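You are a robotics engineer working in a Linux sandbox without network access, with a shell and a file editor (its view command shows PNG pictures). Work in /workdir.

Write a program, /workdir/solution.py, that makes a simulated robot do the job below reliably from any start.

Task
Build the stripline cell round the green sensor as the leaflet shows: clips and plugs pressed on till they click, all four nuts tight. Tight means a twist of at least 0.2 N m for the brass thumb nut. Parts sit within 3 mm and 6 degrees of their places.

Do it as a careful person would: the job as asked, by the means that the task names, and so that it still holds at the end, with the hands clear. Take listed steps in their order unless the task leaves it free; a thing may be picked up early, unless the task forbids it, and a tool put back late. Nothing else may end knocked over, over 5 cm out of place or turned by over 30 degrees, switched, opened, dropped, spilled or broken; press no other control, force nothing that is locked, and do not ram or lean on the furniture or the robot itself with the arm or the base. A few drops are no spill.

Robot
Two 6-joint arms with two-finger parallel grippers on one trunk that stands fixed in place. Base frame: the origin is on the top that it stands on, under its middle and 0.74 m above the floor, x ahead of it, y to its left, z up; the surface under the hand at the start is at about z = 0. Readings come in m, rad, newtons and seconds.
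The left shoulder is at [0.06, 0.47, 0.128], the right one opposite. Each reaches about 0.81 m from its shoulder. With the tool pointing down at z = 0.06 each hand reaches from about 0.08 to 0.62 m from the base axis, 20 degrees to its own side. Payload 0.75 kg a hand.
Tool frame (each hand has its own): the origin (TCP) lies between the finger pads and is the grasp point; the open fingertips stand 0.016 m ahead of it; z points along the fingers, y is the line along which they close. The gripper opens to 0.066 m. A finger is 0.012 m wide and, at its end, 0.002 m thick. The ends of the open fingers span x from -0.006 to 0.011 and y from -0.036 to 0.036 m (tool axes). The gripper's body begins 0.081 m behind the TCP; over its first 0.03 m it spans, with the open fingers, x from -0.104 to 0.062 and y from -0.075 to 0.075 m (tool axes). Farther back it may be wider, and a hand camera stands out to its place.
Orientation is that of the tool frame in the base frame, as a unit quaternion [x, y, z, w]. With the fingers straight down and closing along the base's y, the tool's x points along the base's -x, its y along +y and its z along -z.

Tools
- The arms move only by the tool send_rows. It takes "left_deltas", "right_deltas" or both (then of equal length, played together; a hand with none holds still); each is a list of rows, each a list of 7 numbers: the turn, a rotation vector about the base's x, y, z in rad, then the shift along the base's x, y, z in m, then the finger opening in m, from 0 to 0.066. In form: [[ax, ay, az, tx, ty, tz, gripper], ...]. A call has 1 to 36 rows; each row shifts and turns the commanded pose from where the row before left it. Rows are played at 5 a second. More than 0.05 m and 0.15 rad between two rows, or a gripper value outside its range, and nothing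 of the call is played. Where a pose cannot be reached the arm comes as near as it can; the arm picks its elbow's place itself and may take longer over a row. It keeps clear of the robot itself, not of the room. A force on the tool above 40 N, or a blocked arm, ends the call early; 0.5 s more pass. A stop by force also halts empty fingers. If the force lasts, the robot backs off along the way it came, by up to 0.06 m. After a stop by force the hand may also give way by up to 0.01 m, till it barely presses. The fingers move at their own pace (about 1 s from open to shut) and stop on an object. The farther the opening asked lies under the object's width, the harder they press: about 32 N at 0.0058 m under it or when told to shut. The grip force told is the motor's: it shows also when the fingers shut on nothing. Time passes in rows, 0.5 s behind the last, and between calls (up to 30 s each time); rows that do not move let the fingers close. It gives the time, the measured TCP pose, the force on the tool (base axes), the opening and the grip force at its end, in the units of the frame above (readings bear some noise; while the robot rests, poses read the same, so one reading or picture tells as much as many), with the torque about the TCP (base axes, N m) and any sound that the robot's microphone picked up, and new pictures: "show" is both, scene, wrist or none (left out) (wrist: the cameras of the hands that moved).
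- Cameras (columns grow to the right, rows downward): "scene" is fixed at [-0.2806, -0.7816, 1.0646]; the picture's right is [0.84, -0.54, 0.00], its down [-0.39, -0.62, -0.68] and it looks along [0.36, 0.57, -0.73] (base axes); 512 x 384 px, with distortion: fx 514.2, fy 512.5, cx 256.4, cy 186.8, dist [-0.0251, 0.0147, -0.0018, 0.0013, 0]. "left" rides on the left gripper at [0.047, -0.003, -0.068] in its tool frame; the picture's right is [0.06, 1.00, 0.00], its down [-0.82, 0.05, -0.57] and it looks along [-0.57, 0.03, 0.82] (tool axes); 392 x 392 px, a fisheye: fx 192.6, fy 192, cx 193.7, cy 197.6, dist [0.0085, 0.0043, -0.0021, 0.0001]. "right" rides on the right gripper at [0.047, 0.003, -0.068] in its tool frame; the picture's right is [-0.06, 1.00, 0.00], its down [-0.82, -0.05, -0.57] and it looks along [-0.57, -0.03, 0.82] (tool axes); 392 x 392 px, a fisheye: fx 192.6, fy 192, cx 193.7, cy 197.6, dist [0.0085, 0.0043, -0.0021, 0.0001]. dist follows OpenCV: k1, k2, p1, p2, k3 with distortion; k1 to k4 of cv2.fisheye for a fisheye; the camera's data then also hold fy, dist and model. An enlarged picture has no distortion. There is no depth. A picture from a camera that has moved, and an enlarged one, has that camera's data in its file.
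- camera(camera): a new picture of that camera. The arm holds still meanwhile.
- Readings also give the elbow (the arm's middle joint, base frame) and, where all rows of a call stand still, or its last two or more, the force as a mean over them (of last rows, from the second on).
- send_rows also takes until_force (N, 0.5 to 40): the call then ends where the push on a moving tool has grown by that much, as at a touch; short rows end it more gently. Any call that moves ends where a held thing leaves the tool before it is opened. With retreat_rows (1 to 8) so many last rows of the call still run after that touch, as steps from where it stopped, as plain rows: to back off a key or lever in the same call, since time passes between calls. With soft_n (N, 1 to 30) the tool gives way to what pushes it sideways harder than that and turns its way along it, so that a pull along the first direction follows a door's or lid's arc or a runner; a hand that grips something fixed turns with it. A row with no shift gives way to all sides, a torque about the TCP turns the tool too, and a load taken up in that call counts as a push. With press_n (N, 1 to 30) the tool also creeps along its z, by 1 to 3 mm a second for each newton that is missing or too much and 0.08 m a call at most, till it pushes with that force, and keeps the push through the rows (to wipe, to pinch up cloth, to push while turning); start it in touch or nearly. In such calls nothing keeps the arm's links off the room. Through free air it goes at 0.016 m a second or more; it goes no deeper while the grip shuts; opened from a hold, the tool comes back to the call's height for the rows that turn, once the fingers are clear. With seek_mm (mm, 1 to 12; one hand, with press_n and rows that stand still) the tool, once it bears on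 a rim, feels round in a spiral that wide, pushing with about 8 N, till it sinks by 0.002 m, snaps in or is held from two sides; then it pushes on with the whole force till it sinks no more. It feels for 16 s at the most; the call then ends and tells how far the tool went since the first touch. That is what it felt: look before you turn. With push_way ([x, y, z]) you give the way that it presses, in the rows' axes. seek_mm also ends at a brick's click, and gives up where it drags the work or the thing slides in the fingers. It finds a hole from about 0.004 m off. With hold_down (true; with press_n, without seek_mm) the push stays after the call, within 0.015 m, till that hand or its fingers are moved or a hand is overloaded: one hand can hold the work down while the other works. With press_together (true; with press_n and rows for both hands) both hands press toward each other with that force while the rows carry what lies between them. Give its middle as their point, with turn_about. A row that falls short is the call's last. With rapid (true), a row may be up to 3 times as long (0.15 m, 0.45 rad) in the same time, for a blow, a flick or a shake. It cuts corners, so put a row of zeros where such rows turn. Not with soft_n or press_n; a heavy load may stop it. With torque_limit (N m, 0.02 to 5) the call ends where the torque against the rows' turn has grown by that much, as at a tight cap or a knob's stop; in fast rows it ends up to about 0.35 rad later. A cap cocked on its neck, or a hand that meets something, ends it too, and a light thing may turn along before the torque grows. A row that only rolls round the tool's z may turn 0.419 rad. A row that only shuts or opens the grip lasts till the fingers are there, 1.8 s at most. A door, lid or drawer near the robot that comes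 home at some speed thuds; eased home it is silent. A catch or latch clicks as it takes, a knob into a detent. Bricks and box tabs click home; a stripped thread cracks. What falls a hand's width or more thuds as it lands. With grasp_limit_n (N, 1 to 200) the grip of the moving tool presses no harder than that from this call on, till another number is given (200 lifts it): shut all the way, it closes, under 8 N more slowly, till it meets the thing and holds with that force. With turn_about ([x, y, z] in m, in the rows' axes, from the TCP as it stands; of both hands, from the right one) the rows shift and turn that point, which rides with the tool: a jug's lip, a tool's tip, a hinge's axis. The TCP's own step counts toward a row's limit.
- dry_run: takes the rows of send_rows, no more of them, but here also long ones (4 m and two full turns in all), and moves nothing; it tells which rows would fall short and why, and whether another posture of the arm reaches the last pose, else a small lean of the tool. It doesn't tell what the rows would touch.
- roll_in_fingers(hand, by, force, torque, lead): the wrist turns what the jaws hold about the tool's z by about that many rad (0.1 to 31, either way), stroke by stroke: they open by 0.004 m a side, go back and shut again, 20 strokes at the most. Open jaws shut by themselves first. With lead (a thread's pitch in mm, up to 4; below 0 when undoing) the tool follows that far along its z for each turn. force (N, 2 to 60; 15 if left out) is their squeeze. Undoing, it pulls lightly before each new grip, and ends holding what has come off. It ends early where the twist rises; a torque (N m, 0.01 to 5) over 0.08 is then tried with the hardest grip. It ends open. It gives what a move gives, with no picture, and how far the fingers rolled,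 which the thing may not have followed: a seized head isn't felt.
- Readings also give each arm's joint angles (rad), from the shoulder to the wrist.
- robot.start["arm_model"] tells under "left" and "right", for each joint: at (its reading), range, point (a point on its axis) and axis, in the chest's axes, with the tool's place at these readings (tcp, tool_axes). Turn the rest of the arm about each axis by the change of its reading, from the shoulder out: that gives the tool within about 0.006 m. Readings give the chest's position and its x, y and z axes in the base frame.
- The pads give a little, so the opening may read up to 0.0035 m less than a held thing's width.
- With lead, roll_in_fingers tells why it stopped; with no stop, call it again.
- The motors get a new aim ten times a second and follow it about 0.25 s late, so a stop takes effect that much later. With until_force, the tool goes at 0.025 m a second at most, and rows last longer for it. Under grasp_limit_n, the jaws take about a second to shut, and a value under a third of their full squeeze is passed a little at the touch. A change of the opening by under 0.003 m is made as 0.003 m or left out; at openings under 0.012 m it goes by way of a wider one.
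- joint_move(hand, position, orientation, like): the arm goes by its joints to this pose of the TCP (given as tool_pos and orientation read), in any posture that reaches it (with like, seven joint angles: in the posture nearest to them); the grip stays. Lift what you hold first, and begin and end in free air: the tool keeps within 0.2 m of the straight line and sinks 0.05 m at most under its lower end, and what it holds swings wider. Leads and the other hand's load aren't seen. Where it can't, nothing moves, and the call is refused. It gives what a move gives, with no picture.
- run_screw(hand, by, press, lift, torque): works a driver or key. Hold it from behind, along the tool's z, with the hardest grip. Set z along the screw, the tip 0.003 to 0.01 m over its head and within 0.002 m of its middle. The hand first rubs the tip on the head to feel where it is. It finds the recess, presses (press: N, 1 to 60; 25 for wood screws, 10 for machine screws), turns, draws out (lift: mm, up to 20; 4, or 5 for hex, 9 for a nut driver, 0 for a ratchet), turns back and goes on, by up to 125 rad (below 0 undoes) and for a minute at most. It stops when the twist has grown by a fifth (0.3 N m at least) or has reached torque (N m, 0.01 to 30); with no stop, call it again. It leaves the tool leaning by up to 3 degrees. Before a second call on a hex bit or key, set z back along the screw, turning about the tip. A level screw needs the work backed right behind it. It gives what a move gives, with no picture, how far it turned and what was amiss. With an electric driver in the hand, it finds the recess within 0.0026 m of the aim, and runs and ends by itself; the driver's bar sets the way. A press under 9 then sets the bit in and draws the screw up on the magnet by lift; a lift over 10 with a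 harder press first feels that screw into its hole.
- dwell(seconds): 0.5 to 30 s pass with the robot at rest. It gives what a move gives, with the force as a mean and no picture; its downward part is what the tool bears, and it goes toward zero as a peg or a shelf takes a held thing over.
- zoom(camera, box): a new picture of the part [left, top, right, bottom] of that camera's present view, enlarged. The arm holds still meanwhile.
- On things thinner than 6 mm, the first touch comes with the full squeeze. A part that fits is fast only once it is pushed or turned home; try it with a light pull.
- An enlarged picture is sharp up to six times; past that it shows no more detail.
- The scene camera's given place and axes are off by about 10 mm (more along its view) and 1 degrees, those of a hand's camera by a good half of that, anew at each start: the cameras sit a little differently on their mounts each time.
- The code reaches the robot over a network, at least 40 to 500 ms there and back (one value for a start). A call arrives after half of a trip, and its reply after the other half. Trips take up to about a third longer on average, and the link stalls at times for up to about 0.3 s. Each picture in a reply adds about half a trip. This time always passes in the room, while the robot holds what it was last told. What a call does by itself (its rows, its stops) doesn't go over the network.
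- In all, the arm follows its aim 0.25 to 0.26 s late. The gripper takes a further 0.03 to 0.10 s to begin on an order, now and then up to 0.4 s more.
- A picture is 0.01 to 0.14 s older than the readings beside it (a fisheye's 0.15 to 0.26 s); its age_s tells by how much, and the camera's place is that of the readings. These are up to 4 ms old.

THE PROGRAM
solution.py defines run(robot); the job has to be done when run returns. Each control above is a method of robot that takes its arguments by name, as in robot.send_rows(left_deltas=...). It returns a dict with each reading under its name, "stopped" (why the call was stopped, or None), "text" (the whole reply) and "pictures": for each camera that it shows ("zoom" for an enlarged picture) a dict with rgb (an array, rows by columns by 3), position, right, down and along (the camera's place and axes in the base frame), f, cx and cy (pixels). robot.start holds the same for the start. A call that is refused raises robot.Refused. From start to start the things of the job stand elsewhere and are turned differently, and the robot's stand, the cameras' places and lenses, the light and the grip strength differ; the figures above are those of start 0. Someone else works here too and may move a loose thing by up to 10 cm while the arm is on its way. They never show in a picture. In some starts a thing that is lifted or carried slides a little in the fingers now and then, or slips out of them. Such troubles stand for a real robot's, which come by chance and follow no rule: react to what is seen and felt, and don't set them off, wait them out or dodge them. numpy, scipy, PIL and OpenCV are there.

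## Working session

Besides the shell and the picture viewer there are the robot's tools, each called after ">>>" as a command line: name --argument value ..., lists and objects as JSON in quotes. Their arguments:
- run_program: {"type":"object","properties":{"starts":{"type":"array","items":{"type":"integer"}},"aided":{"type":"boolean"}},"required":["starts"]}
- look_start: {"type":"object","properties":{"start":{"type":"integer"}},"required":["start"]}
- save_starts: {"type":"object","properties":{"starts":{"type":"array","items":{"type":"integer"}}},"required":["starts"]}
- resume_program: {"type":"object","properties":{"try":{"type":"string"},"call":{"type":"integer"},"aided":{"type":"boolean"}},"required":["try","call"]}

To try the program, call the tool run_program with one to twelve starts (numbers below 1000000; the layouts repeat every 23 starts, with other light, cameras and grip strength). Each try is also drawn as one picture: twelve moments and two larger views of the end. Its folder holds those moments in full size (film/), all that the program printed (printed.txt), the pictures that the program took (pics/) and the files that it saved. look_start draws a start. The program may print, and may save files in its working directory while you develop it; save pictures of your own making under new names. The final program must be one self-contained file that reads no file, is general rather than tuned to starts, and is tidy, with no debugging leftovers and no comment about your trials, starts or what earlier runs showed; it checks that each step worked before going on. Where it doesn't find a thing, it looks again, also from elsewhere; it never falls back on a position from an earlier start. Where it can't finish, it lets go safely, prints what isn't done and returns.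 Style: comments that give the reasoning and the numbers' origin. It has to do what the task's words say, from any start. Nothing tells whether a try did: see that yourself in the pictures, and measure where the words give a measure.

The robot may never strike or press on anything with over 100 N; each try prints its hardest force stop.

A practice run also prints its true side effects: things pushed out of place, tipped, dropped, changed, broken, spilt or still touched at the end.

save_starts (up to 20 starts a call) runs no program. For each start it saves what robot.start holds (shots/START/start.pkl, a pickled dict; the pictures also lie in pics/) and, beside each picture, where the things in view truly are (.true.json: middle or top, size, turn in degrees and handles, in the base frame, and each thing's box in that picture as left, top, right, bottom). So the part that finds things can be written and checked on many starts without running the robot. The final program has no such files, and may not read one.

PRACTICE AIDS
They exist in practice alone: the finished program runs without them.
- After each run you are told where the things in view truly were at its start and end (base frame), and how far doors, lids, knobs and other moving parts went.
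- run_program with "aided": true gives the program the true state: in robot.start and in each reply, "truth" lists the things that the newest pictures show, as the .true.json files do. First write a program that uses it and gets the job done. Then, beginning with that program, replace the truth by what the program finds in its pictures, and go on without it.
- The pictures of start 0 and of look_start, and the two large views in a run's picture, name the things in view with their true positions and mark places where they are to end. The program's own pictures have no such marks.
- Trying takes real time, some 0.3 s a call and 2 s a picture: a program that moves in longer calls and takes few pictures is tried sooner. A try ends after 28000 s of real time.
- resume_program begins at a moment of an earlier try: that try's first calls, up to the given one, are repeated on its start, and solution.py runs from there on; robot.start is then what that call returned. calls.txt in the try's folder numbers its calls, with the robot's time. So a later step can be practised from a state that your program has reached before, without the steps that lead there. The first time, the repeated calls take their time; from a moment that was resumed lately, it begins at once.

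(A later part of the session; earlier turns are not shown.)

View /workdir/tmp/a.png

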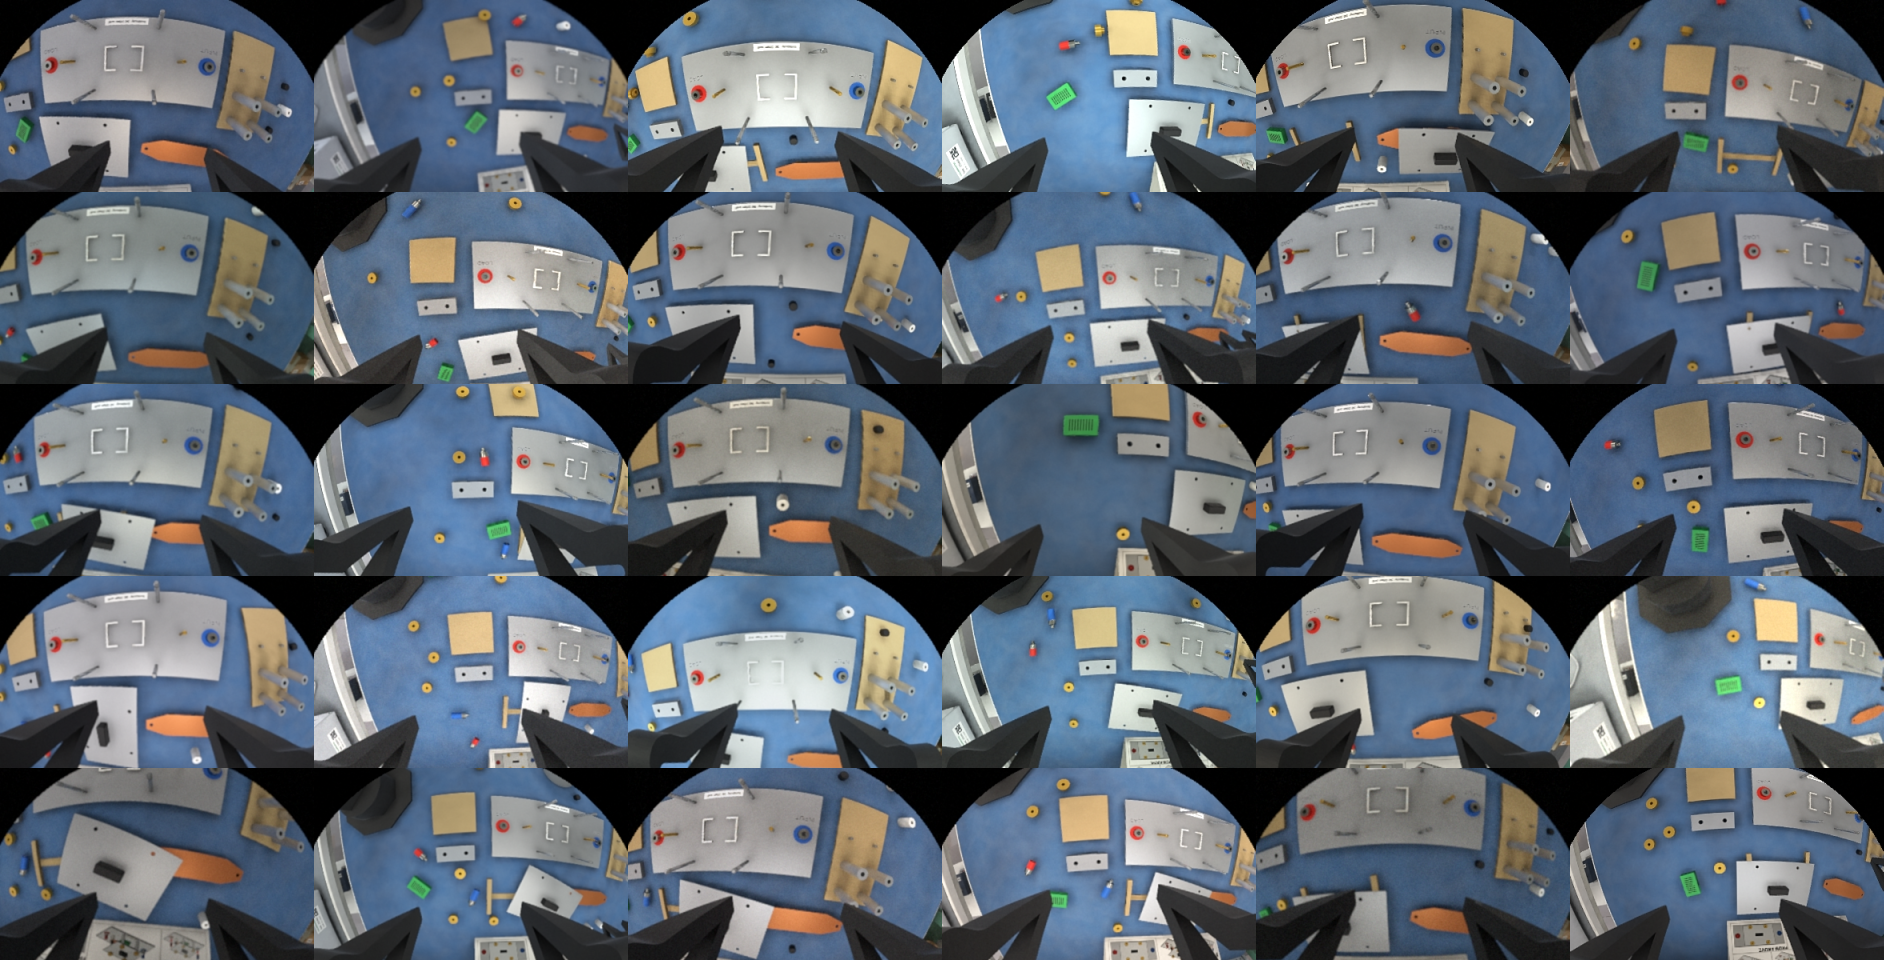

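```bash
cd /workdir; ls -la . src dev runs tmp | head -120
```

```text
.:
total 48
drwxr-xr-x  9 agent agent 4096 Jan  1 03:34 .
drwxr-xr-x 22 root  root  4096 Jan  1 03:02 ..
drwxr-xr-x  2 agent agent 4096 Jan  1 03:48 dev
drwxr-xr-x  2 agent agent 4096 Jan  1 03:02 pics
drwxr-xr-x  9 agent agent 4096 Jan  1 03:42 runs
drwxr-xr-x 22 agent agent 4096 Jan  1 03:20 shots
-rw-r--r--  1 agent agent 6475 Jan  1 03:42 solution.py
drwxr-xr-x  2 agent agent 4096 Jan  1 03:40 src
drwxr-xr-x  3 agent agent 4096 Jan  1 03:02 start0
drwxr-xr-x  2 agent agent 4096 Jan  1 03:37 tmp

dev:
total 96
drwxr-xr-x 2 agent agent  4096 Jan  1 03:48 .
drwxr-xr-x 9 agent agent  4096 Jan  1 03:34 ..
-rw-r--r-- 1 agent agent 18495 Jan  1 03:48 _all.py
-rw-r--r-- 1 agent agent  2143 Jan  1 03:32 cam0.py
-rw-r--r-- 1 agent agent  1395 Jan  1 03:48 col1.py
-rw-r--r-- 1 agent agent   601 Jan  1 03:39 ctl1.py
-rw-r--r-- 1 agent agent   804 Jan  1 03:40 ctl2.py
-rw-r--r-- 1 agent agent  2726 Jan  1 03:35 dims.py
-rw-r--r-- 1 agent agent   918 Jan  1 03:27 e1.py
-rw-r--r-- 1 agent agent  1081 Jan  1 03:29 e2.py
-rw-r--r-- 1 agent agent  1000 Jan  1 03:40 e3.py
-rw-r--r-- 1 agent agent  1887 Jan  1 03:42 e4.py
-rw-r--r-- 1 agent agent  1266 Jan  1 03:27 exp_head.py
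-rw-r--r-- 1 agent agent   840 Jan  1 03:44 fing1.py
-rw-r--r-- 1 agent agent  4372 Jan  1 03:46 fing2.py
-rw-r--r-- 1 agent agent  1752 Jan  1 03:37 kin1.py
-rw-r--r-- 1 agent agent  2503 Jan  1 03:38 kin2.py
-rw-r--r-- 1 agent agent  1138 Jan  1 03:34 lib.py
-rw-r--r-- 1 agent agent  2247 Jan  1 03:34 platefit.py

runs:
total 36
drwxr-xr-x 9 agent agent 4096 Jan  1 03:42 .
drwxr-xr-x 9 agent agent 4096 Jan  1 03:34 ..
drwxr-xr-x 3 agent agent 4096 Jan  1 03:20 002_start1
drwxr-xr-x 4 agent agent 4096 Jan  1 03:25 003_start0
drwxr-xr-x 4 agent agent 4096 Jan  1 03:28 004_start1
drwxr-xr-x 4 agent agent 4096 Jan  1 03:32 005_start1
drwxr-xr-x 4 agent agent 4096 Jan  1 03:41 006_start1
drwxr-xr-x 4 agent agent 4096 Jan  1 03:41 006_start3
drwxr-xr-x 4 agent agent 4096 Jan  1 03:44 007_start1

src:
total 36
drwxr-xr-x 2 agent agent 4096 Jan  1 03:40 .
drwxr-xr-x 9 agent agent 4096 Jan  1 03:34 ..
-rw-r--r-- 1 agent agent 1660 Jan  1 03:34 10_geom.py
-rw-r--r-- 1 agent agent 3014 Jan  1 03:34 20_cam.py
-rw-r--r-- 1 agent agent 7159 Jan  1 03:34 30_solids.py
-rw-r--r-- 1 agent agent 5000 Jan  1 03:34 40_fit.py
-rw-r--r-- 1 agent agent 1662 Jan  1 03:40 50_kin.py

tmp:
total 15252
drwxr-xr-x 2 agent agent    4096 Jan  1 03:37 .
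drwxr-xr-x 9 agent agent    4096 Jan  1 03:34 ..
-rw-r--r-- 1 agent agent 2612443 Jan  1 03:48 a.png
-rw-r--r-- 1 agent agent 3426112 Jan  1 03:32 b.png
-rw-r--r-- 1 agent agent    8208 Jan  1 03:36 cams.pkl
-rw-r--r-- 1 agent agent  117972 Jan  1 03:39 kin.pkl
-rw-r--r-- 1 agent agent 2847911 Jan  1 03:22 m0.png
-rw-r--r-- 1 agent agent 2797303 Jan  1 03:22 m12.png
-rw-r--r-- 1 agent agent  895237 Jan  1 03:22 m18.png
-rw-r--r-- 1 agent agent 2876386 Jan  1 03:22 m6.png
-rw-r--r-- 1 agent agent     840 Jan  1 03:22 mont.py
-rw-r--r-- 1 agent agent     607 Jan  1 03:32 o.py
-rw-r--r-- 1 agent agent     807 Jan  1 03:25 tile.py
```

```bash
cd /workdir; cat src/10_geom.py src/20_cam.py src/30_solids.py
```

```text
import numpy as np
import cv2
from scipy.spatial import ConvexHull
from scipy.spatial.transform import Rotation

X, Y, Z = np.eye(3)


def unit(v):
    v = np.asarray(v, float)
    return v / np.maximum(np.linalg.norm(v, axis=-1, keepdims=True), 1e-12)


def turn(rotvec):
    return Rotation.from_rotvec(rotvec).as_matrix()


def rotvec(R):
    return Rotation.from_matrix(R).as_rotvec()


def frame(R=None, p=None):
    T = np.eye(4)
    if R is not None:
        T[:3, :3] = R
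    if p is not None:
        T[:3, 3] = p
    return T


def inverse(T):
    return frame(T[:3, :3].T, -T[:3, :3].T @ T[:3, 3])


def apply(T, points):
    return np.asarray(points, float) @ T[:3, :3].T + T[:3, 3]


def flat(x, y, z=0.0, yaw=0.0):
    return frame(turn(Z * yaw), [x, y, z])


def yaw_of(T):
    return np.arctan2(T[1, 0], T[0, 0])


def wrap(angle, period=2 * np.pi):
    return (angle + period / 2) % period - period / 2


def shifted(T, step):
    return frame(T[:3, :3], T[:3, 3] + step)


def nudged(T, step):
    """T moved by (shift, rotation vector about its own origin), both in the outer frame's axes."""
    return frame(turn(step[3:]) @ T[:3, :3], T[:3, 3] + step[:3])


def gap(A, B):
    """The step for which nudged(B, step) is A."""
    return np.r_[A[:3, 3] - B[:3, 3], rotvec(A[:3, :3] @ B[:3, :3].T)]


def swing(a, b):
    """The shortest rotation that takes direction a to direction b."""
    a, b = unit(a), unit(b)
    axis = np.cross(a, b)
    if np.linalg.norm(axis) < 1e-9:
        return np.eye(3) if a @ b > 0 else turn(np.pi * unit(np.cross(a, [0.6, 0.8, 0.01])))
    return turn(unit(axis) * np.arctan2(np.linalg.norm(axis), a @ b))


class Picture:
    """One picture with its lens. Points are given in the camera's own axes (right, down, along)."""

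    def __init__(self, data):
        self.rgb = data["rgb"]
        self.f = np.array([data["f"], data.get("fy", data["f"])], float)
        self.c = np.array([data["cx"], data["cy"]], float)
        self.model = data.get("model")
        self.dist = data.get("dist")
        u, _, vt = np.linalg.svd(np.array([data["right"], data["down"], data["along"]], float).T)
        self.told = frame(u @ vt, data["position"])
        self.size = np.array(self.rgb.shape[1::-1])
        # Differences of log colour do not depend on the exposure or on the colour cast;
        # the 12 keeps the grain of black things from counting as contrast.
        self.log = np.log(cv2.GaussianBlur(self.rgb.astype(np.float32), (0, 0), 0.7) + 12)
        self.soft = np.sqrt(cv2.GaussianBlur(self.rgb.astype(np.float32), (0, 0), 0.7) + 4)

    def _bend(self, t):
        k, t2 = self.dist, t * t
        return 1 + t2 * (k[0] + t2 * (k[1] + t2 * (k[2] + t2 * k[3])))

    def _radial(self, x):
        k1, k2, p1, p2, k3 = self.dist
        a, b = x[..., 0], x[..., 1]
        r2 = np.minimum(a * a + b * b, 2.0)
        g = 1 + r2 * (k1 + r2 * (k2 + r2 * k3))
        return np.stack([a * g + 2 * p1 * a * b + p2 * (r2 + 2 * a * a),
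                         b * g + p1 * (r2 + 2 * b * b) + 2 * p2 * a * b], -1)

    def pixel(self, q):
        if self.model == "fisheye":
            r = np.hypot(q[..., 0], q[..., 1]) + 1e-12
            t = np.minimum(np.arctan2(r, q[..., 2]), 1.7)
            x = q[..., :2] * (t * self._bend(t) / r)[..., None]
        else:
            x = q[..., :2] / np.maximum(q[..., 2:], 1e-4)
            if self.model == "radial":
                x = self._radial(x)
        return x * self.f + self.c

    def ray(self, uv):
        x = (np.asarray(uv, float) - self.c) / self.f
        if self.model == "fisheye":
            bent = np.linalg.norm(x, axis=-1) + 1e-12
            t = bent
            for _ in range(5):
                t = bent / self._bend(t)
            return np.concatenate([x * (np.sin(t) / bent)[..., None], np.cos(t)[..., None]], -1)
        if self.model == "radial":
            seen = x
            for _ in range(5):
                x = x + seen - self._radial(x)
        return unit(np.concatenate([x, np.ones_like(x[..., :1])], -1))

    def shows(self, uv, margin=3):
        inside = np.all((uv >= margin) & (uv <= self.size - 1 - margin), axis=-1)
        if self.model == "fisheye":                      # the corners lie outside the image circle
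            inside &= np.linalg.norm(uv - self.c, axis=-1) < 205 - margin
        return inside

    def sample(self, layer, uv):
        uv = np.clip(uv, -10, 2000).astype(np.float32)
        grid = uv.reshape(uv.shape[0], -1, 2)
        out = cv2.remap(layer, grid[..., 0], grid[..., 1], cv2.INTER_LINEAR, borderMode=cv2.BORDER_REPLICATE)
        return out.reshape(uv.shape[:-1] + layer.shape[2:])


# Typical look of each material (8-bit RGB); only their differences are used.
COLOURS = dict(table=(72, 110, 165), plate=(185, 192, 198), steel=(135, 140, 148), white=(235, 238, 242),
               brass=(175, 140, 45), copper=(215, 125, 70), black=(30, 32, 36), green=(50, 160, 85),
               red=(200, 45, 45), blue=(40, 90, 205), wood=(185, 165, 120))
MATERIALS = list(COLOURS)
TONES = np.sqrt(np.array([COLOURS[m] for m in MATERIALS], float) + 4)


def spaced(length, step, least=2):
    n = max(least, int(round(length / step)))
    return (np.arange(n) + 0.5) / n


class Convex:
    """A convex solid, given by its corners. It hides what lies behind it, and shows no edges."""

    def __init__(self, colour, corners):
        self.colour = MATERIALS.index(colour)
        self.corners = np.asarray(corners, float)
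        self.planes = np.unique(ConvexHull(self.corners).equations.round(9), axis=0)

    def hit(self, eye, rays):
        """How far along each ray the solid begins (inf for a miss)."""
        toward = rays @ self.planes[:, :3].T
        toward = np.where(np.abs(toward) < 1e-12, 1e-12, toward)
        t = -(self.planes[:, :3] @ eye + self.planes[:, 3]) / toward
        enter = np.where(toward < 0, t, -np.inf).max(-1)
        leave = np.where(toward > 0, t, np.inf).min(-1)
        return np.where((enter < leave) & (enter > 0), enter, np.inf)

    def distance(self, points):
        """A lower bound of the distance of the points from the solid (negative inside)."""
        return (points @ self.planes[:, :3].T + self.planes[:, 3]).max(-1)

    def edges(self, eye, step):
        return []


class Slab(Convex):
    """A convex outline (counterclockwise) drawn up from z0 to z1."""

    def __init__(self, colour, outline, z0, z1, foot=True):
        self.outline, self.z0, self.z1, self.foot = np.asarray(outline, float), z0, z1, foot
        super().__init__(colour, [[x, y, z] for x, y in self.outline for z in (z0, z1)])

    def edges(self, eye, step):
        """Edge samples as (points, tangents, outward directions)."""
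        found = []
        ring = np.c_[self.outline, np.zeros(len(self.outline))]
        along = unit(np.roll(ring, -1, 0) - ring)
        outward = np.cross(along, Z)
        facing = np.einsum("ij,ij->i", eye - ring, outward) > 0
        for i, (a, b) in enumerate(zip(ring, np.roll(ring, -1, 0))):
            s = spaced(np.linalg.norm(b - a), step, 1)[:, None]
            for z, up in ((self.z1, 1), (self.z0, -1)):
                if (facing[i] or (eye[2] - z) * up > 0) and (up > 0 or self.foot):
                    found.append((a + s * (b - a) + Z * z, along[i], unit(outward[i] + Z * up)))
            if facing[i] != facing[i - 1] and self.z1 - self.z0 > 2 * step:
                s = spaced(self.z1 - self.z0, step)[:, None]
                found.append((a + Z * (self.z0 + s * (self.z1 - self.z0)), Z, unit(outward[i] + outward[i - 1])))
        return found


def box(colour, x0, x1, y0, y1, z0, z1, foot=True):
    return Slab(colour, [(x0, y0), (x1, y0), (x1, y1), (x0, y1)], z0, z1, foot)


class Round:
    """An upright cylinder; with z0 equal to z1, a flat disc (a painted ring, the mouth of a hole)."""

    def __init__(self, colour, radius, z0, z1, x=0.0, y=0.0, rims=(True, True)):
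        self.colour = MATERIALS.index(colour)
        self.radius, self.z0, self.z1, self.at, self.rims = radius, z0, z1, np.array([x, y, 0.0]), rims
        ring = [(np.cos(a), np.sin(a)) for a in np.arange(8) * np.pi / 4]
        self.corners = np.array([[x + radius * c, y + radius * s, z] for c, s in ring for z in (z0, z1)])

    def hit(self, eye, rays):
        e = eye - self.at
        a = rays[..., 0] ** 2 + rays[..., 1] ** 2 + 1e-15
        b = rays[..., 0] * e[0] + rays[..., 1] * e[1]
        square = b * b - a * (e[0] ** 2 + e[1] ** 2 - self.radius ** 2)
        root = np.sqrt(np.maximum(square, 0))
        dz = np.where(np.abs(rays[..., 2]) < 1e-12, 1e-12, rays[..., 2])
        t0, t1 = (self.z0 - 2e-5 - e[2]) / dz, (self.z1 + 2e-5 - e[2]) / dz
        enter = np.maximum((-b - root) / a, np.minimum(t0, t1))
        leave = np.minimum((-b + root) / a, np.maximum(t0, t1))
        return np.where((square > 0) & (enter < leave) & (enter > 0), enter, np.inf)

    def distance(self, points):
        side = np.hypot(points[..., 0] - self.at[0], points[..., 1] - self.at[1]) - self.radius
        return np.maximum(side, np.maximum(self.z0 - points[..., 2], points[..., 2] - self.z1))

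    def edges(self, eye, step):
        found = []
        e = eye - self.at
        a = 2 * np.pi * spaced(2 * np.pi * self.radius, step, 8)
        out = np.c_[np.cos(a), np.sin(a), 0 * a]
        if self.z0 == self.z1:
            up = np.sign(e[2] - self.z0)
            return [(self.at + self.radius * out + Z * self.z0, np.cross(Z, out), unit(out + Z * up))]
        for z, up, drawn in ((self.z0, -1, self.rims[0]), (self.z1, 1, self.rims[1])):
            seen = out[(out @ e > self.radius) | ((e[2] - z) * up > 0)]
            if drawn and len(seen):
                found.append((self.at + self.radius * seen + Z * z, np.cross(Z, seen), unit(seen + Z * up)))
        far = np.hypot(e[0], e[1])
        if far > 1.2 * self.radius:
            s = spaced(self.z1 - self.z0, step)[:, None]
            for side in (-1, 1):
                a = np.arctan2(e[1], e[0]) + side * np.arccos(self.radius / far)
                out = np.array([np.cos(a), np.sin(a), 0])
                found.append((self.at + self.radius * out + Z * (self.z0 + s * (self.z1 - self.z0)), Z, out))
        return found


class Body:
    """Solids that share a pose."""

    def __init__(self, kind, solids, pose):
        self.kind, self.solids, self.pose = kind, solids, pose

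    @property
    def at(self):
        return self.pose[:3, 3]

    def edges(self, eye, step):
        """Edge samples in the outer frame: points, tangents, outward directions, index of the solid."""
        own = apply(inverse(self.pose), eye)
        rows = [np.c_[p, np.broadcast_to(t, p.shape), np.broadcast_to(o, p.shape), np.full(len(p), i)]
                for i, solid in enumerate(self.solids) for p, t, o in solid.edges(own, step)]
        rows = np.vstack(rows) if rows else np.zeros((0, 10))
        R = self.pose[:3, :3]
        return apply(self.pose, rows[:, :3]), rows[:, 3:6] @ R.T, rows[:, 6:9] @ R.T, rows[:, 9].astype(int)

    def distance(self, points):
        own = apply(inverse(self.pose), points)
        return np.min([solid.distance(own) for solid in self.solids], axis=0)


def cast(bodies, eye, rays):
    """Distance, material and index of the body that each ray meets first (-1: the table)."""
    depth = np.full(rays.shape[:-1], np.inf)
    material = np.zeros(rays.shape[:-1], int)
    which = np.full(rays.shape[:-1], -1)
    for i, body in enumerate(bodies):
        own_eye, own_rays = apply(inverse(body.pose), eye), rays @ body.pose[:3, :3]
        for solid in body.solids:
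            t = solid.hit(own_eye, own_rays)
            nearer = t < depth
            depth[nearer], material[nearer], which[nearer] = t[nearer], solid.colour, i
    return depth, material, which
```

```bash
cd /workdir; cat src/40_fit.py src/50_kin.py; cat dev/lib.py dev/exp_head.py
```

```text
class Trace:
    """The model's visible edges in one picture, with the picture's contrast across each of them."""
    STEP = 0.5                                           # px between the samples of a profile

    def __init__(self, picture, camera, targets, others, reach, pitch=4.0, valid=None):
        eye, to_camera = camera[:3, 3], inverse(camera)
        rows = []
        for i, body in enumerate(targets):
            away = max(np.linalg.norm(body.at - eye), 0.06)
            p, t, out, solid = body.edges(eye, pitch * away / picture.f[0])
            rows.append((p, t, out, solid, np.full(len(p), i)))
        p, t, out, solid, body = (np.concatenate(c) for c in zip(*rows))
        uv = picture.pixel(apply(to_camera, p))
        keep = picture.shows(uv)
        p, t, out, solid, body, uv = (a[keep] for a in (p, t, out, solid, body, uv))
        tangent = picture.pixel(apply(to_camera, p + 1e-4 * t)) - uv
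        long_enough = np.linalg.norm(tangent, axis=1) * np.linalg.norm(p - eye, axis=1) > 0.15e-4 * picture.f[0]
        tangent = unit(tangent)
        normal = np.c_[-tangent[:, 1], tangent[:, 0]]
        # One ray tells whether the edge is hidden, and one to each side what it should look like.
        sight = p + 2e-4 * out - eye
        sides = [picture.ray(uv + s * normal) @ camera[:3, :3].T for s in (-1.5, 1.5)]
        depth, material, _ = cast(list(targets) + list(others), eye, np.stack([unit(sight)] + sides))
        far = np.linalg.norm(sight, axis=1)
        keep = long_enough & (depth[0] > far - 3e-4)
        if valid is not None:
            keep &= valid(uv)
        self.p, self.solid, self.body, self.uv, self.normal = (a[keep] for a in (p, solid, body, uv, normal))
        self.materials = material[1:, keep].T
        self.count = int(keep.sum())
        self.offsets = np.arange(-reach, reach + 1e-6, self.STEP)
        # How many pixels an edge moves across itself for each metre that its point moves.
        self.slope = np.stack([np.einsum("ij,ij->i", picture.pixel(apply(to_camera, self.p + 1e-5 * d)) - self.uv,
                                         self.normal) for d in (X, Y, Z)], 1) / 1e-5
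        self.contrast = self._contrast(picture, tangent[keep]) if self.count else np.zeros((0, len(self.offsets)))

    def _contrast(self, picture, tangent):
        across = np.r_[self.offsets[0] - self.STEP, self.offsets, self.offsets[-1] + self.STEP]
        grid = self.uv[:, None] + across[:, None] * self.normal[:, None]
        profile = np.mean([picture.sample(picture.soft, grid + s * tangent[:, None]) for s in (-1.2, 0, 1.2)], 0)
        change = (profile[:, 2:] - profile[:, :-2]) / (2 * self.STEP)

        def stress_hue(v):                               # shading changes brightness, but hardly the hue
            return v - 0.5 * v.mean(-1, keepdims=True)

        change = stress_hue(change)
        expected = stress_hue(TONES[self.materials[:, 1]] - TONES[self.materials[:, 0]])
        size = np.linalg.norm(change, axis=-1)
        along = np.einsum("ijk,ik->ij", change, unit(expected))
        telling = np.linalg.norm(expected, axis=1) > 2.5
        size = np.where(telling[:, None], np.maximum(along, 0), 0.7 * size)
        return size * picture.shows(grid[:, 1:-1], 1)

    def match(self, guess, spread):
        """Where each edge most likely lies (px from its model), given a guess, and how far to trust it."""
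        c = self.contrast
        padded = np.pad(c, ((0, 0), (1, 1)), mode="edge")
        left, right = padded[:, :-2], padded[:, 2:]
        peak = (c > left) & (c >= right)
        place = self.offsets + self.STEP * np.clip(0.5 * (left - right) / np.minimum(left - 2 * c + right, -1e-9), -1, 1)
        strength = peak * c ** 2 / (c ** 2 + 0.25 ** 2) * c / (c.max(1, keepdims=True) + 1e-9)
        odds = strength * np.exp(-0.5 * ((place - guess[:, None]) / spread) ** 2)
        total = odds.sum(1)
        return (odds * place).sum(1) / (total + 1e-12), total / (total + 0.15)

    def jacobian(self, origin):
        """Edge shift for a (shift, turn about origin) of the model."""
        return np.c_[self.slope, np.cross(self.p - origin, self.slope)]


def solve_edges(traces, jacobians, prior, offset, spreads, noise=1.0):
    """Most likely step of the unknowns, their information matrix and each edge's trust.

    `prior` is the information on the unknowns and `offset` how far they already are from its mean.
    The match window narrows from round to round, so that wrong edges drop out.
    """
    step = np.zeros(len(offset))
    for spread in spreads:
        info, pull, trusts = prior.copy(), -prior @ offset, []
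        for trace, J in zip(traces, jacobians):
            place, trust = trace.match(J @ step, spread)
            weight = trust / max(noise, spread) ** 2
            info = info + J.T @ (J * weight[:, None])
            pull = pull + J.T @ (weight * place)
            trusts.append(trust)
        step = np.linalg.solve(info, pull)
    return step, info, trusts


JOINTS = [0, 1, 3, 4, 5, 6]                              # the third of the seven readings is no joint


class Chain:
    """The arm as its motors know it, built from robot.start["arm_model"]."""

    def __init__(self, model, chest):
        self.home = np.array(model["at"])[JOINTS]
        self.limits = np.array(model["range"])[JOINTS]
        self.points = np.array(model["point"])[JOINTS] + chest
        self.axes = unit(np.array(model["axis"])[JOINTS])
        u, _, vt = np.linalg.svd(np.array(model["tool_axes"]).T)
        self.tool = frame(u @ vt, np.array(model["tcp"]) + chest)
        self._cross = [np.cross(np.eye(3), a) for a in self.axes]

    def links(self, q):
        """The tool's pose, and a point on and the direction of each joint's axis."""
        R, p, points, axes = np.eye(3), np.zeros(3), [], []
        for point, axis, K, angle in zip(self.points, self.axes, self._cross, q - self.home):
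            points.append(R @ point + p)
            axes.append(R @ axis)
            R = R @ (np.eye(3) + np.sin(angle) * K + (1 - np.cos(angle)) * K @ K)
            p = points[-1] - R @ point
        return frame(R, p) @ self.tool, np.array(points), np.array(axes)

    def pose(self, q):
        return self.links(q)[0]

    def jacobian(self, q):
        T, points, axes = self.links(q)
        return T, np.c_[np.cross(axes, T[:3, 3] - points), axes].T

    def polish(self, T, q, rounds=4):
        """Joint angles for a pose that lies close to that of q."""
        for _ in range(rounds):
            now, J = self.jacobian(q)
            q = q + np.linalg.solve(J.T @ J + 1e-5 * np.eye(6), J.T @ gap(T, now))
        return q
import glob,pickle,sys,os
_src=''.join(open(f).read() for f in sorted(glob.glob('/workdir/src/*.py')))
open('/workdir/dev/_all.py','w').write(_src)
from _all import *
np.set_printoptions(precision=4,suppress=True,linewidth=170)
def views(path):
    L=pickle.load(open(path,'rb')); out=[]; last=None
    for n,k,r in L:
        if 'left_tool_pos' in r: last=r
        if n in('camera','zoom'):
            for c,p in r['pictures'].items(): out.append((k['camera'],n,p,last))
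    return out
def draw(pic,tr,trust=None,s=3,im=None):
    if im is None: im=cv2.resize(pic.rgb,None,fx=s,fy=s,interpolation=cv2.INTER_CUBIC)
    for i,uv in enumerate(tr.uv):
        c=(255,255,0) if trust is None else ((0,255,0) if trust[i]>0.5 else (255,0,0))
        cv2.circle(im,tuple(np.round(((uv+0.5)*s-0.5)*16).astype(int)),16,c,-1,cv2.LINE_AA,4)
    return im
def mont(ims,out,cols):
    H=max(i.shape[0] for i in ims);W=max(i.shape[1] for i in ims); rows=(len(ims)+cols-1)//cols
    m=np.zeros((H*rows,W*cols,3),np.uint8)
    for k,i in enumerate(ims): m[k//cols*H:k//cols*H+i.shape[0],k%cols*W:k%cols*W+i.shape[1]]=i
    cv2.imwrite(out,m[:,:,::-1])
import numpy as np, pickle, time
from scipy.spatial.transform import Rotation as Rot
np.set_printoptions(precision=4,suppress=True,linewidth=160)
LOG=[]
class Rec:
    def __init__(s,robot): s.r=robot; s.last=robot.start; LOG.append(('start',{},robot.start))
    def __getattr__(s,n):
        def f(**k):
            t=time.time(); r=getattr(s.r,n)(**k); r['wall']=time.time()-t
            LOG.append((n,k,r))
            if 'left_tool_pos' in r: s.last=r
            return r
        return f
def pose(r,h): return np.array(r[h+'_tool_pos']),Rot.from_quat(r[h+'_orientation']).as_matrix()
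def down(yaw,tilt=0,roll=0):
    return (Rot.from_euler('z',yaw,degrees=True)*Rot.from_euler('y',180+tilt,degrees=True)*Rot.from_euler('x',roll,degrees=True)).as_matrix()
def rows(dp,dr,g,step=0.03,astep=0.12,hold=0):
    n=max(1,int(np.ceil(max(np.linalg.norm(dp)/step,np.linalg.norm(dr)/astep))))
    return [[*map(float,np.r_[dr/n,dp/n]),g]]*n+[[0,0,0,0,0,0,g]]*hold
def goto(R,h,p,M,g=0.066,**k):
    p0,M0=pose(R.last,h)
    rw=rows(np.array(p)-p0,Rot.from_matrix(M@M0.T).as_rotvec(),g,hold=1)
    while len(rw)>36:
        R.send_rows(**{h+'_deltas':rw[:30]}); rw=rw[30:]
    return R.send_rows(**{h+'_deltas':rw},**k)
def save(): pickle.dump(LOG,open('log.pkl','wb'))
```

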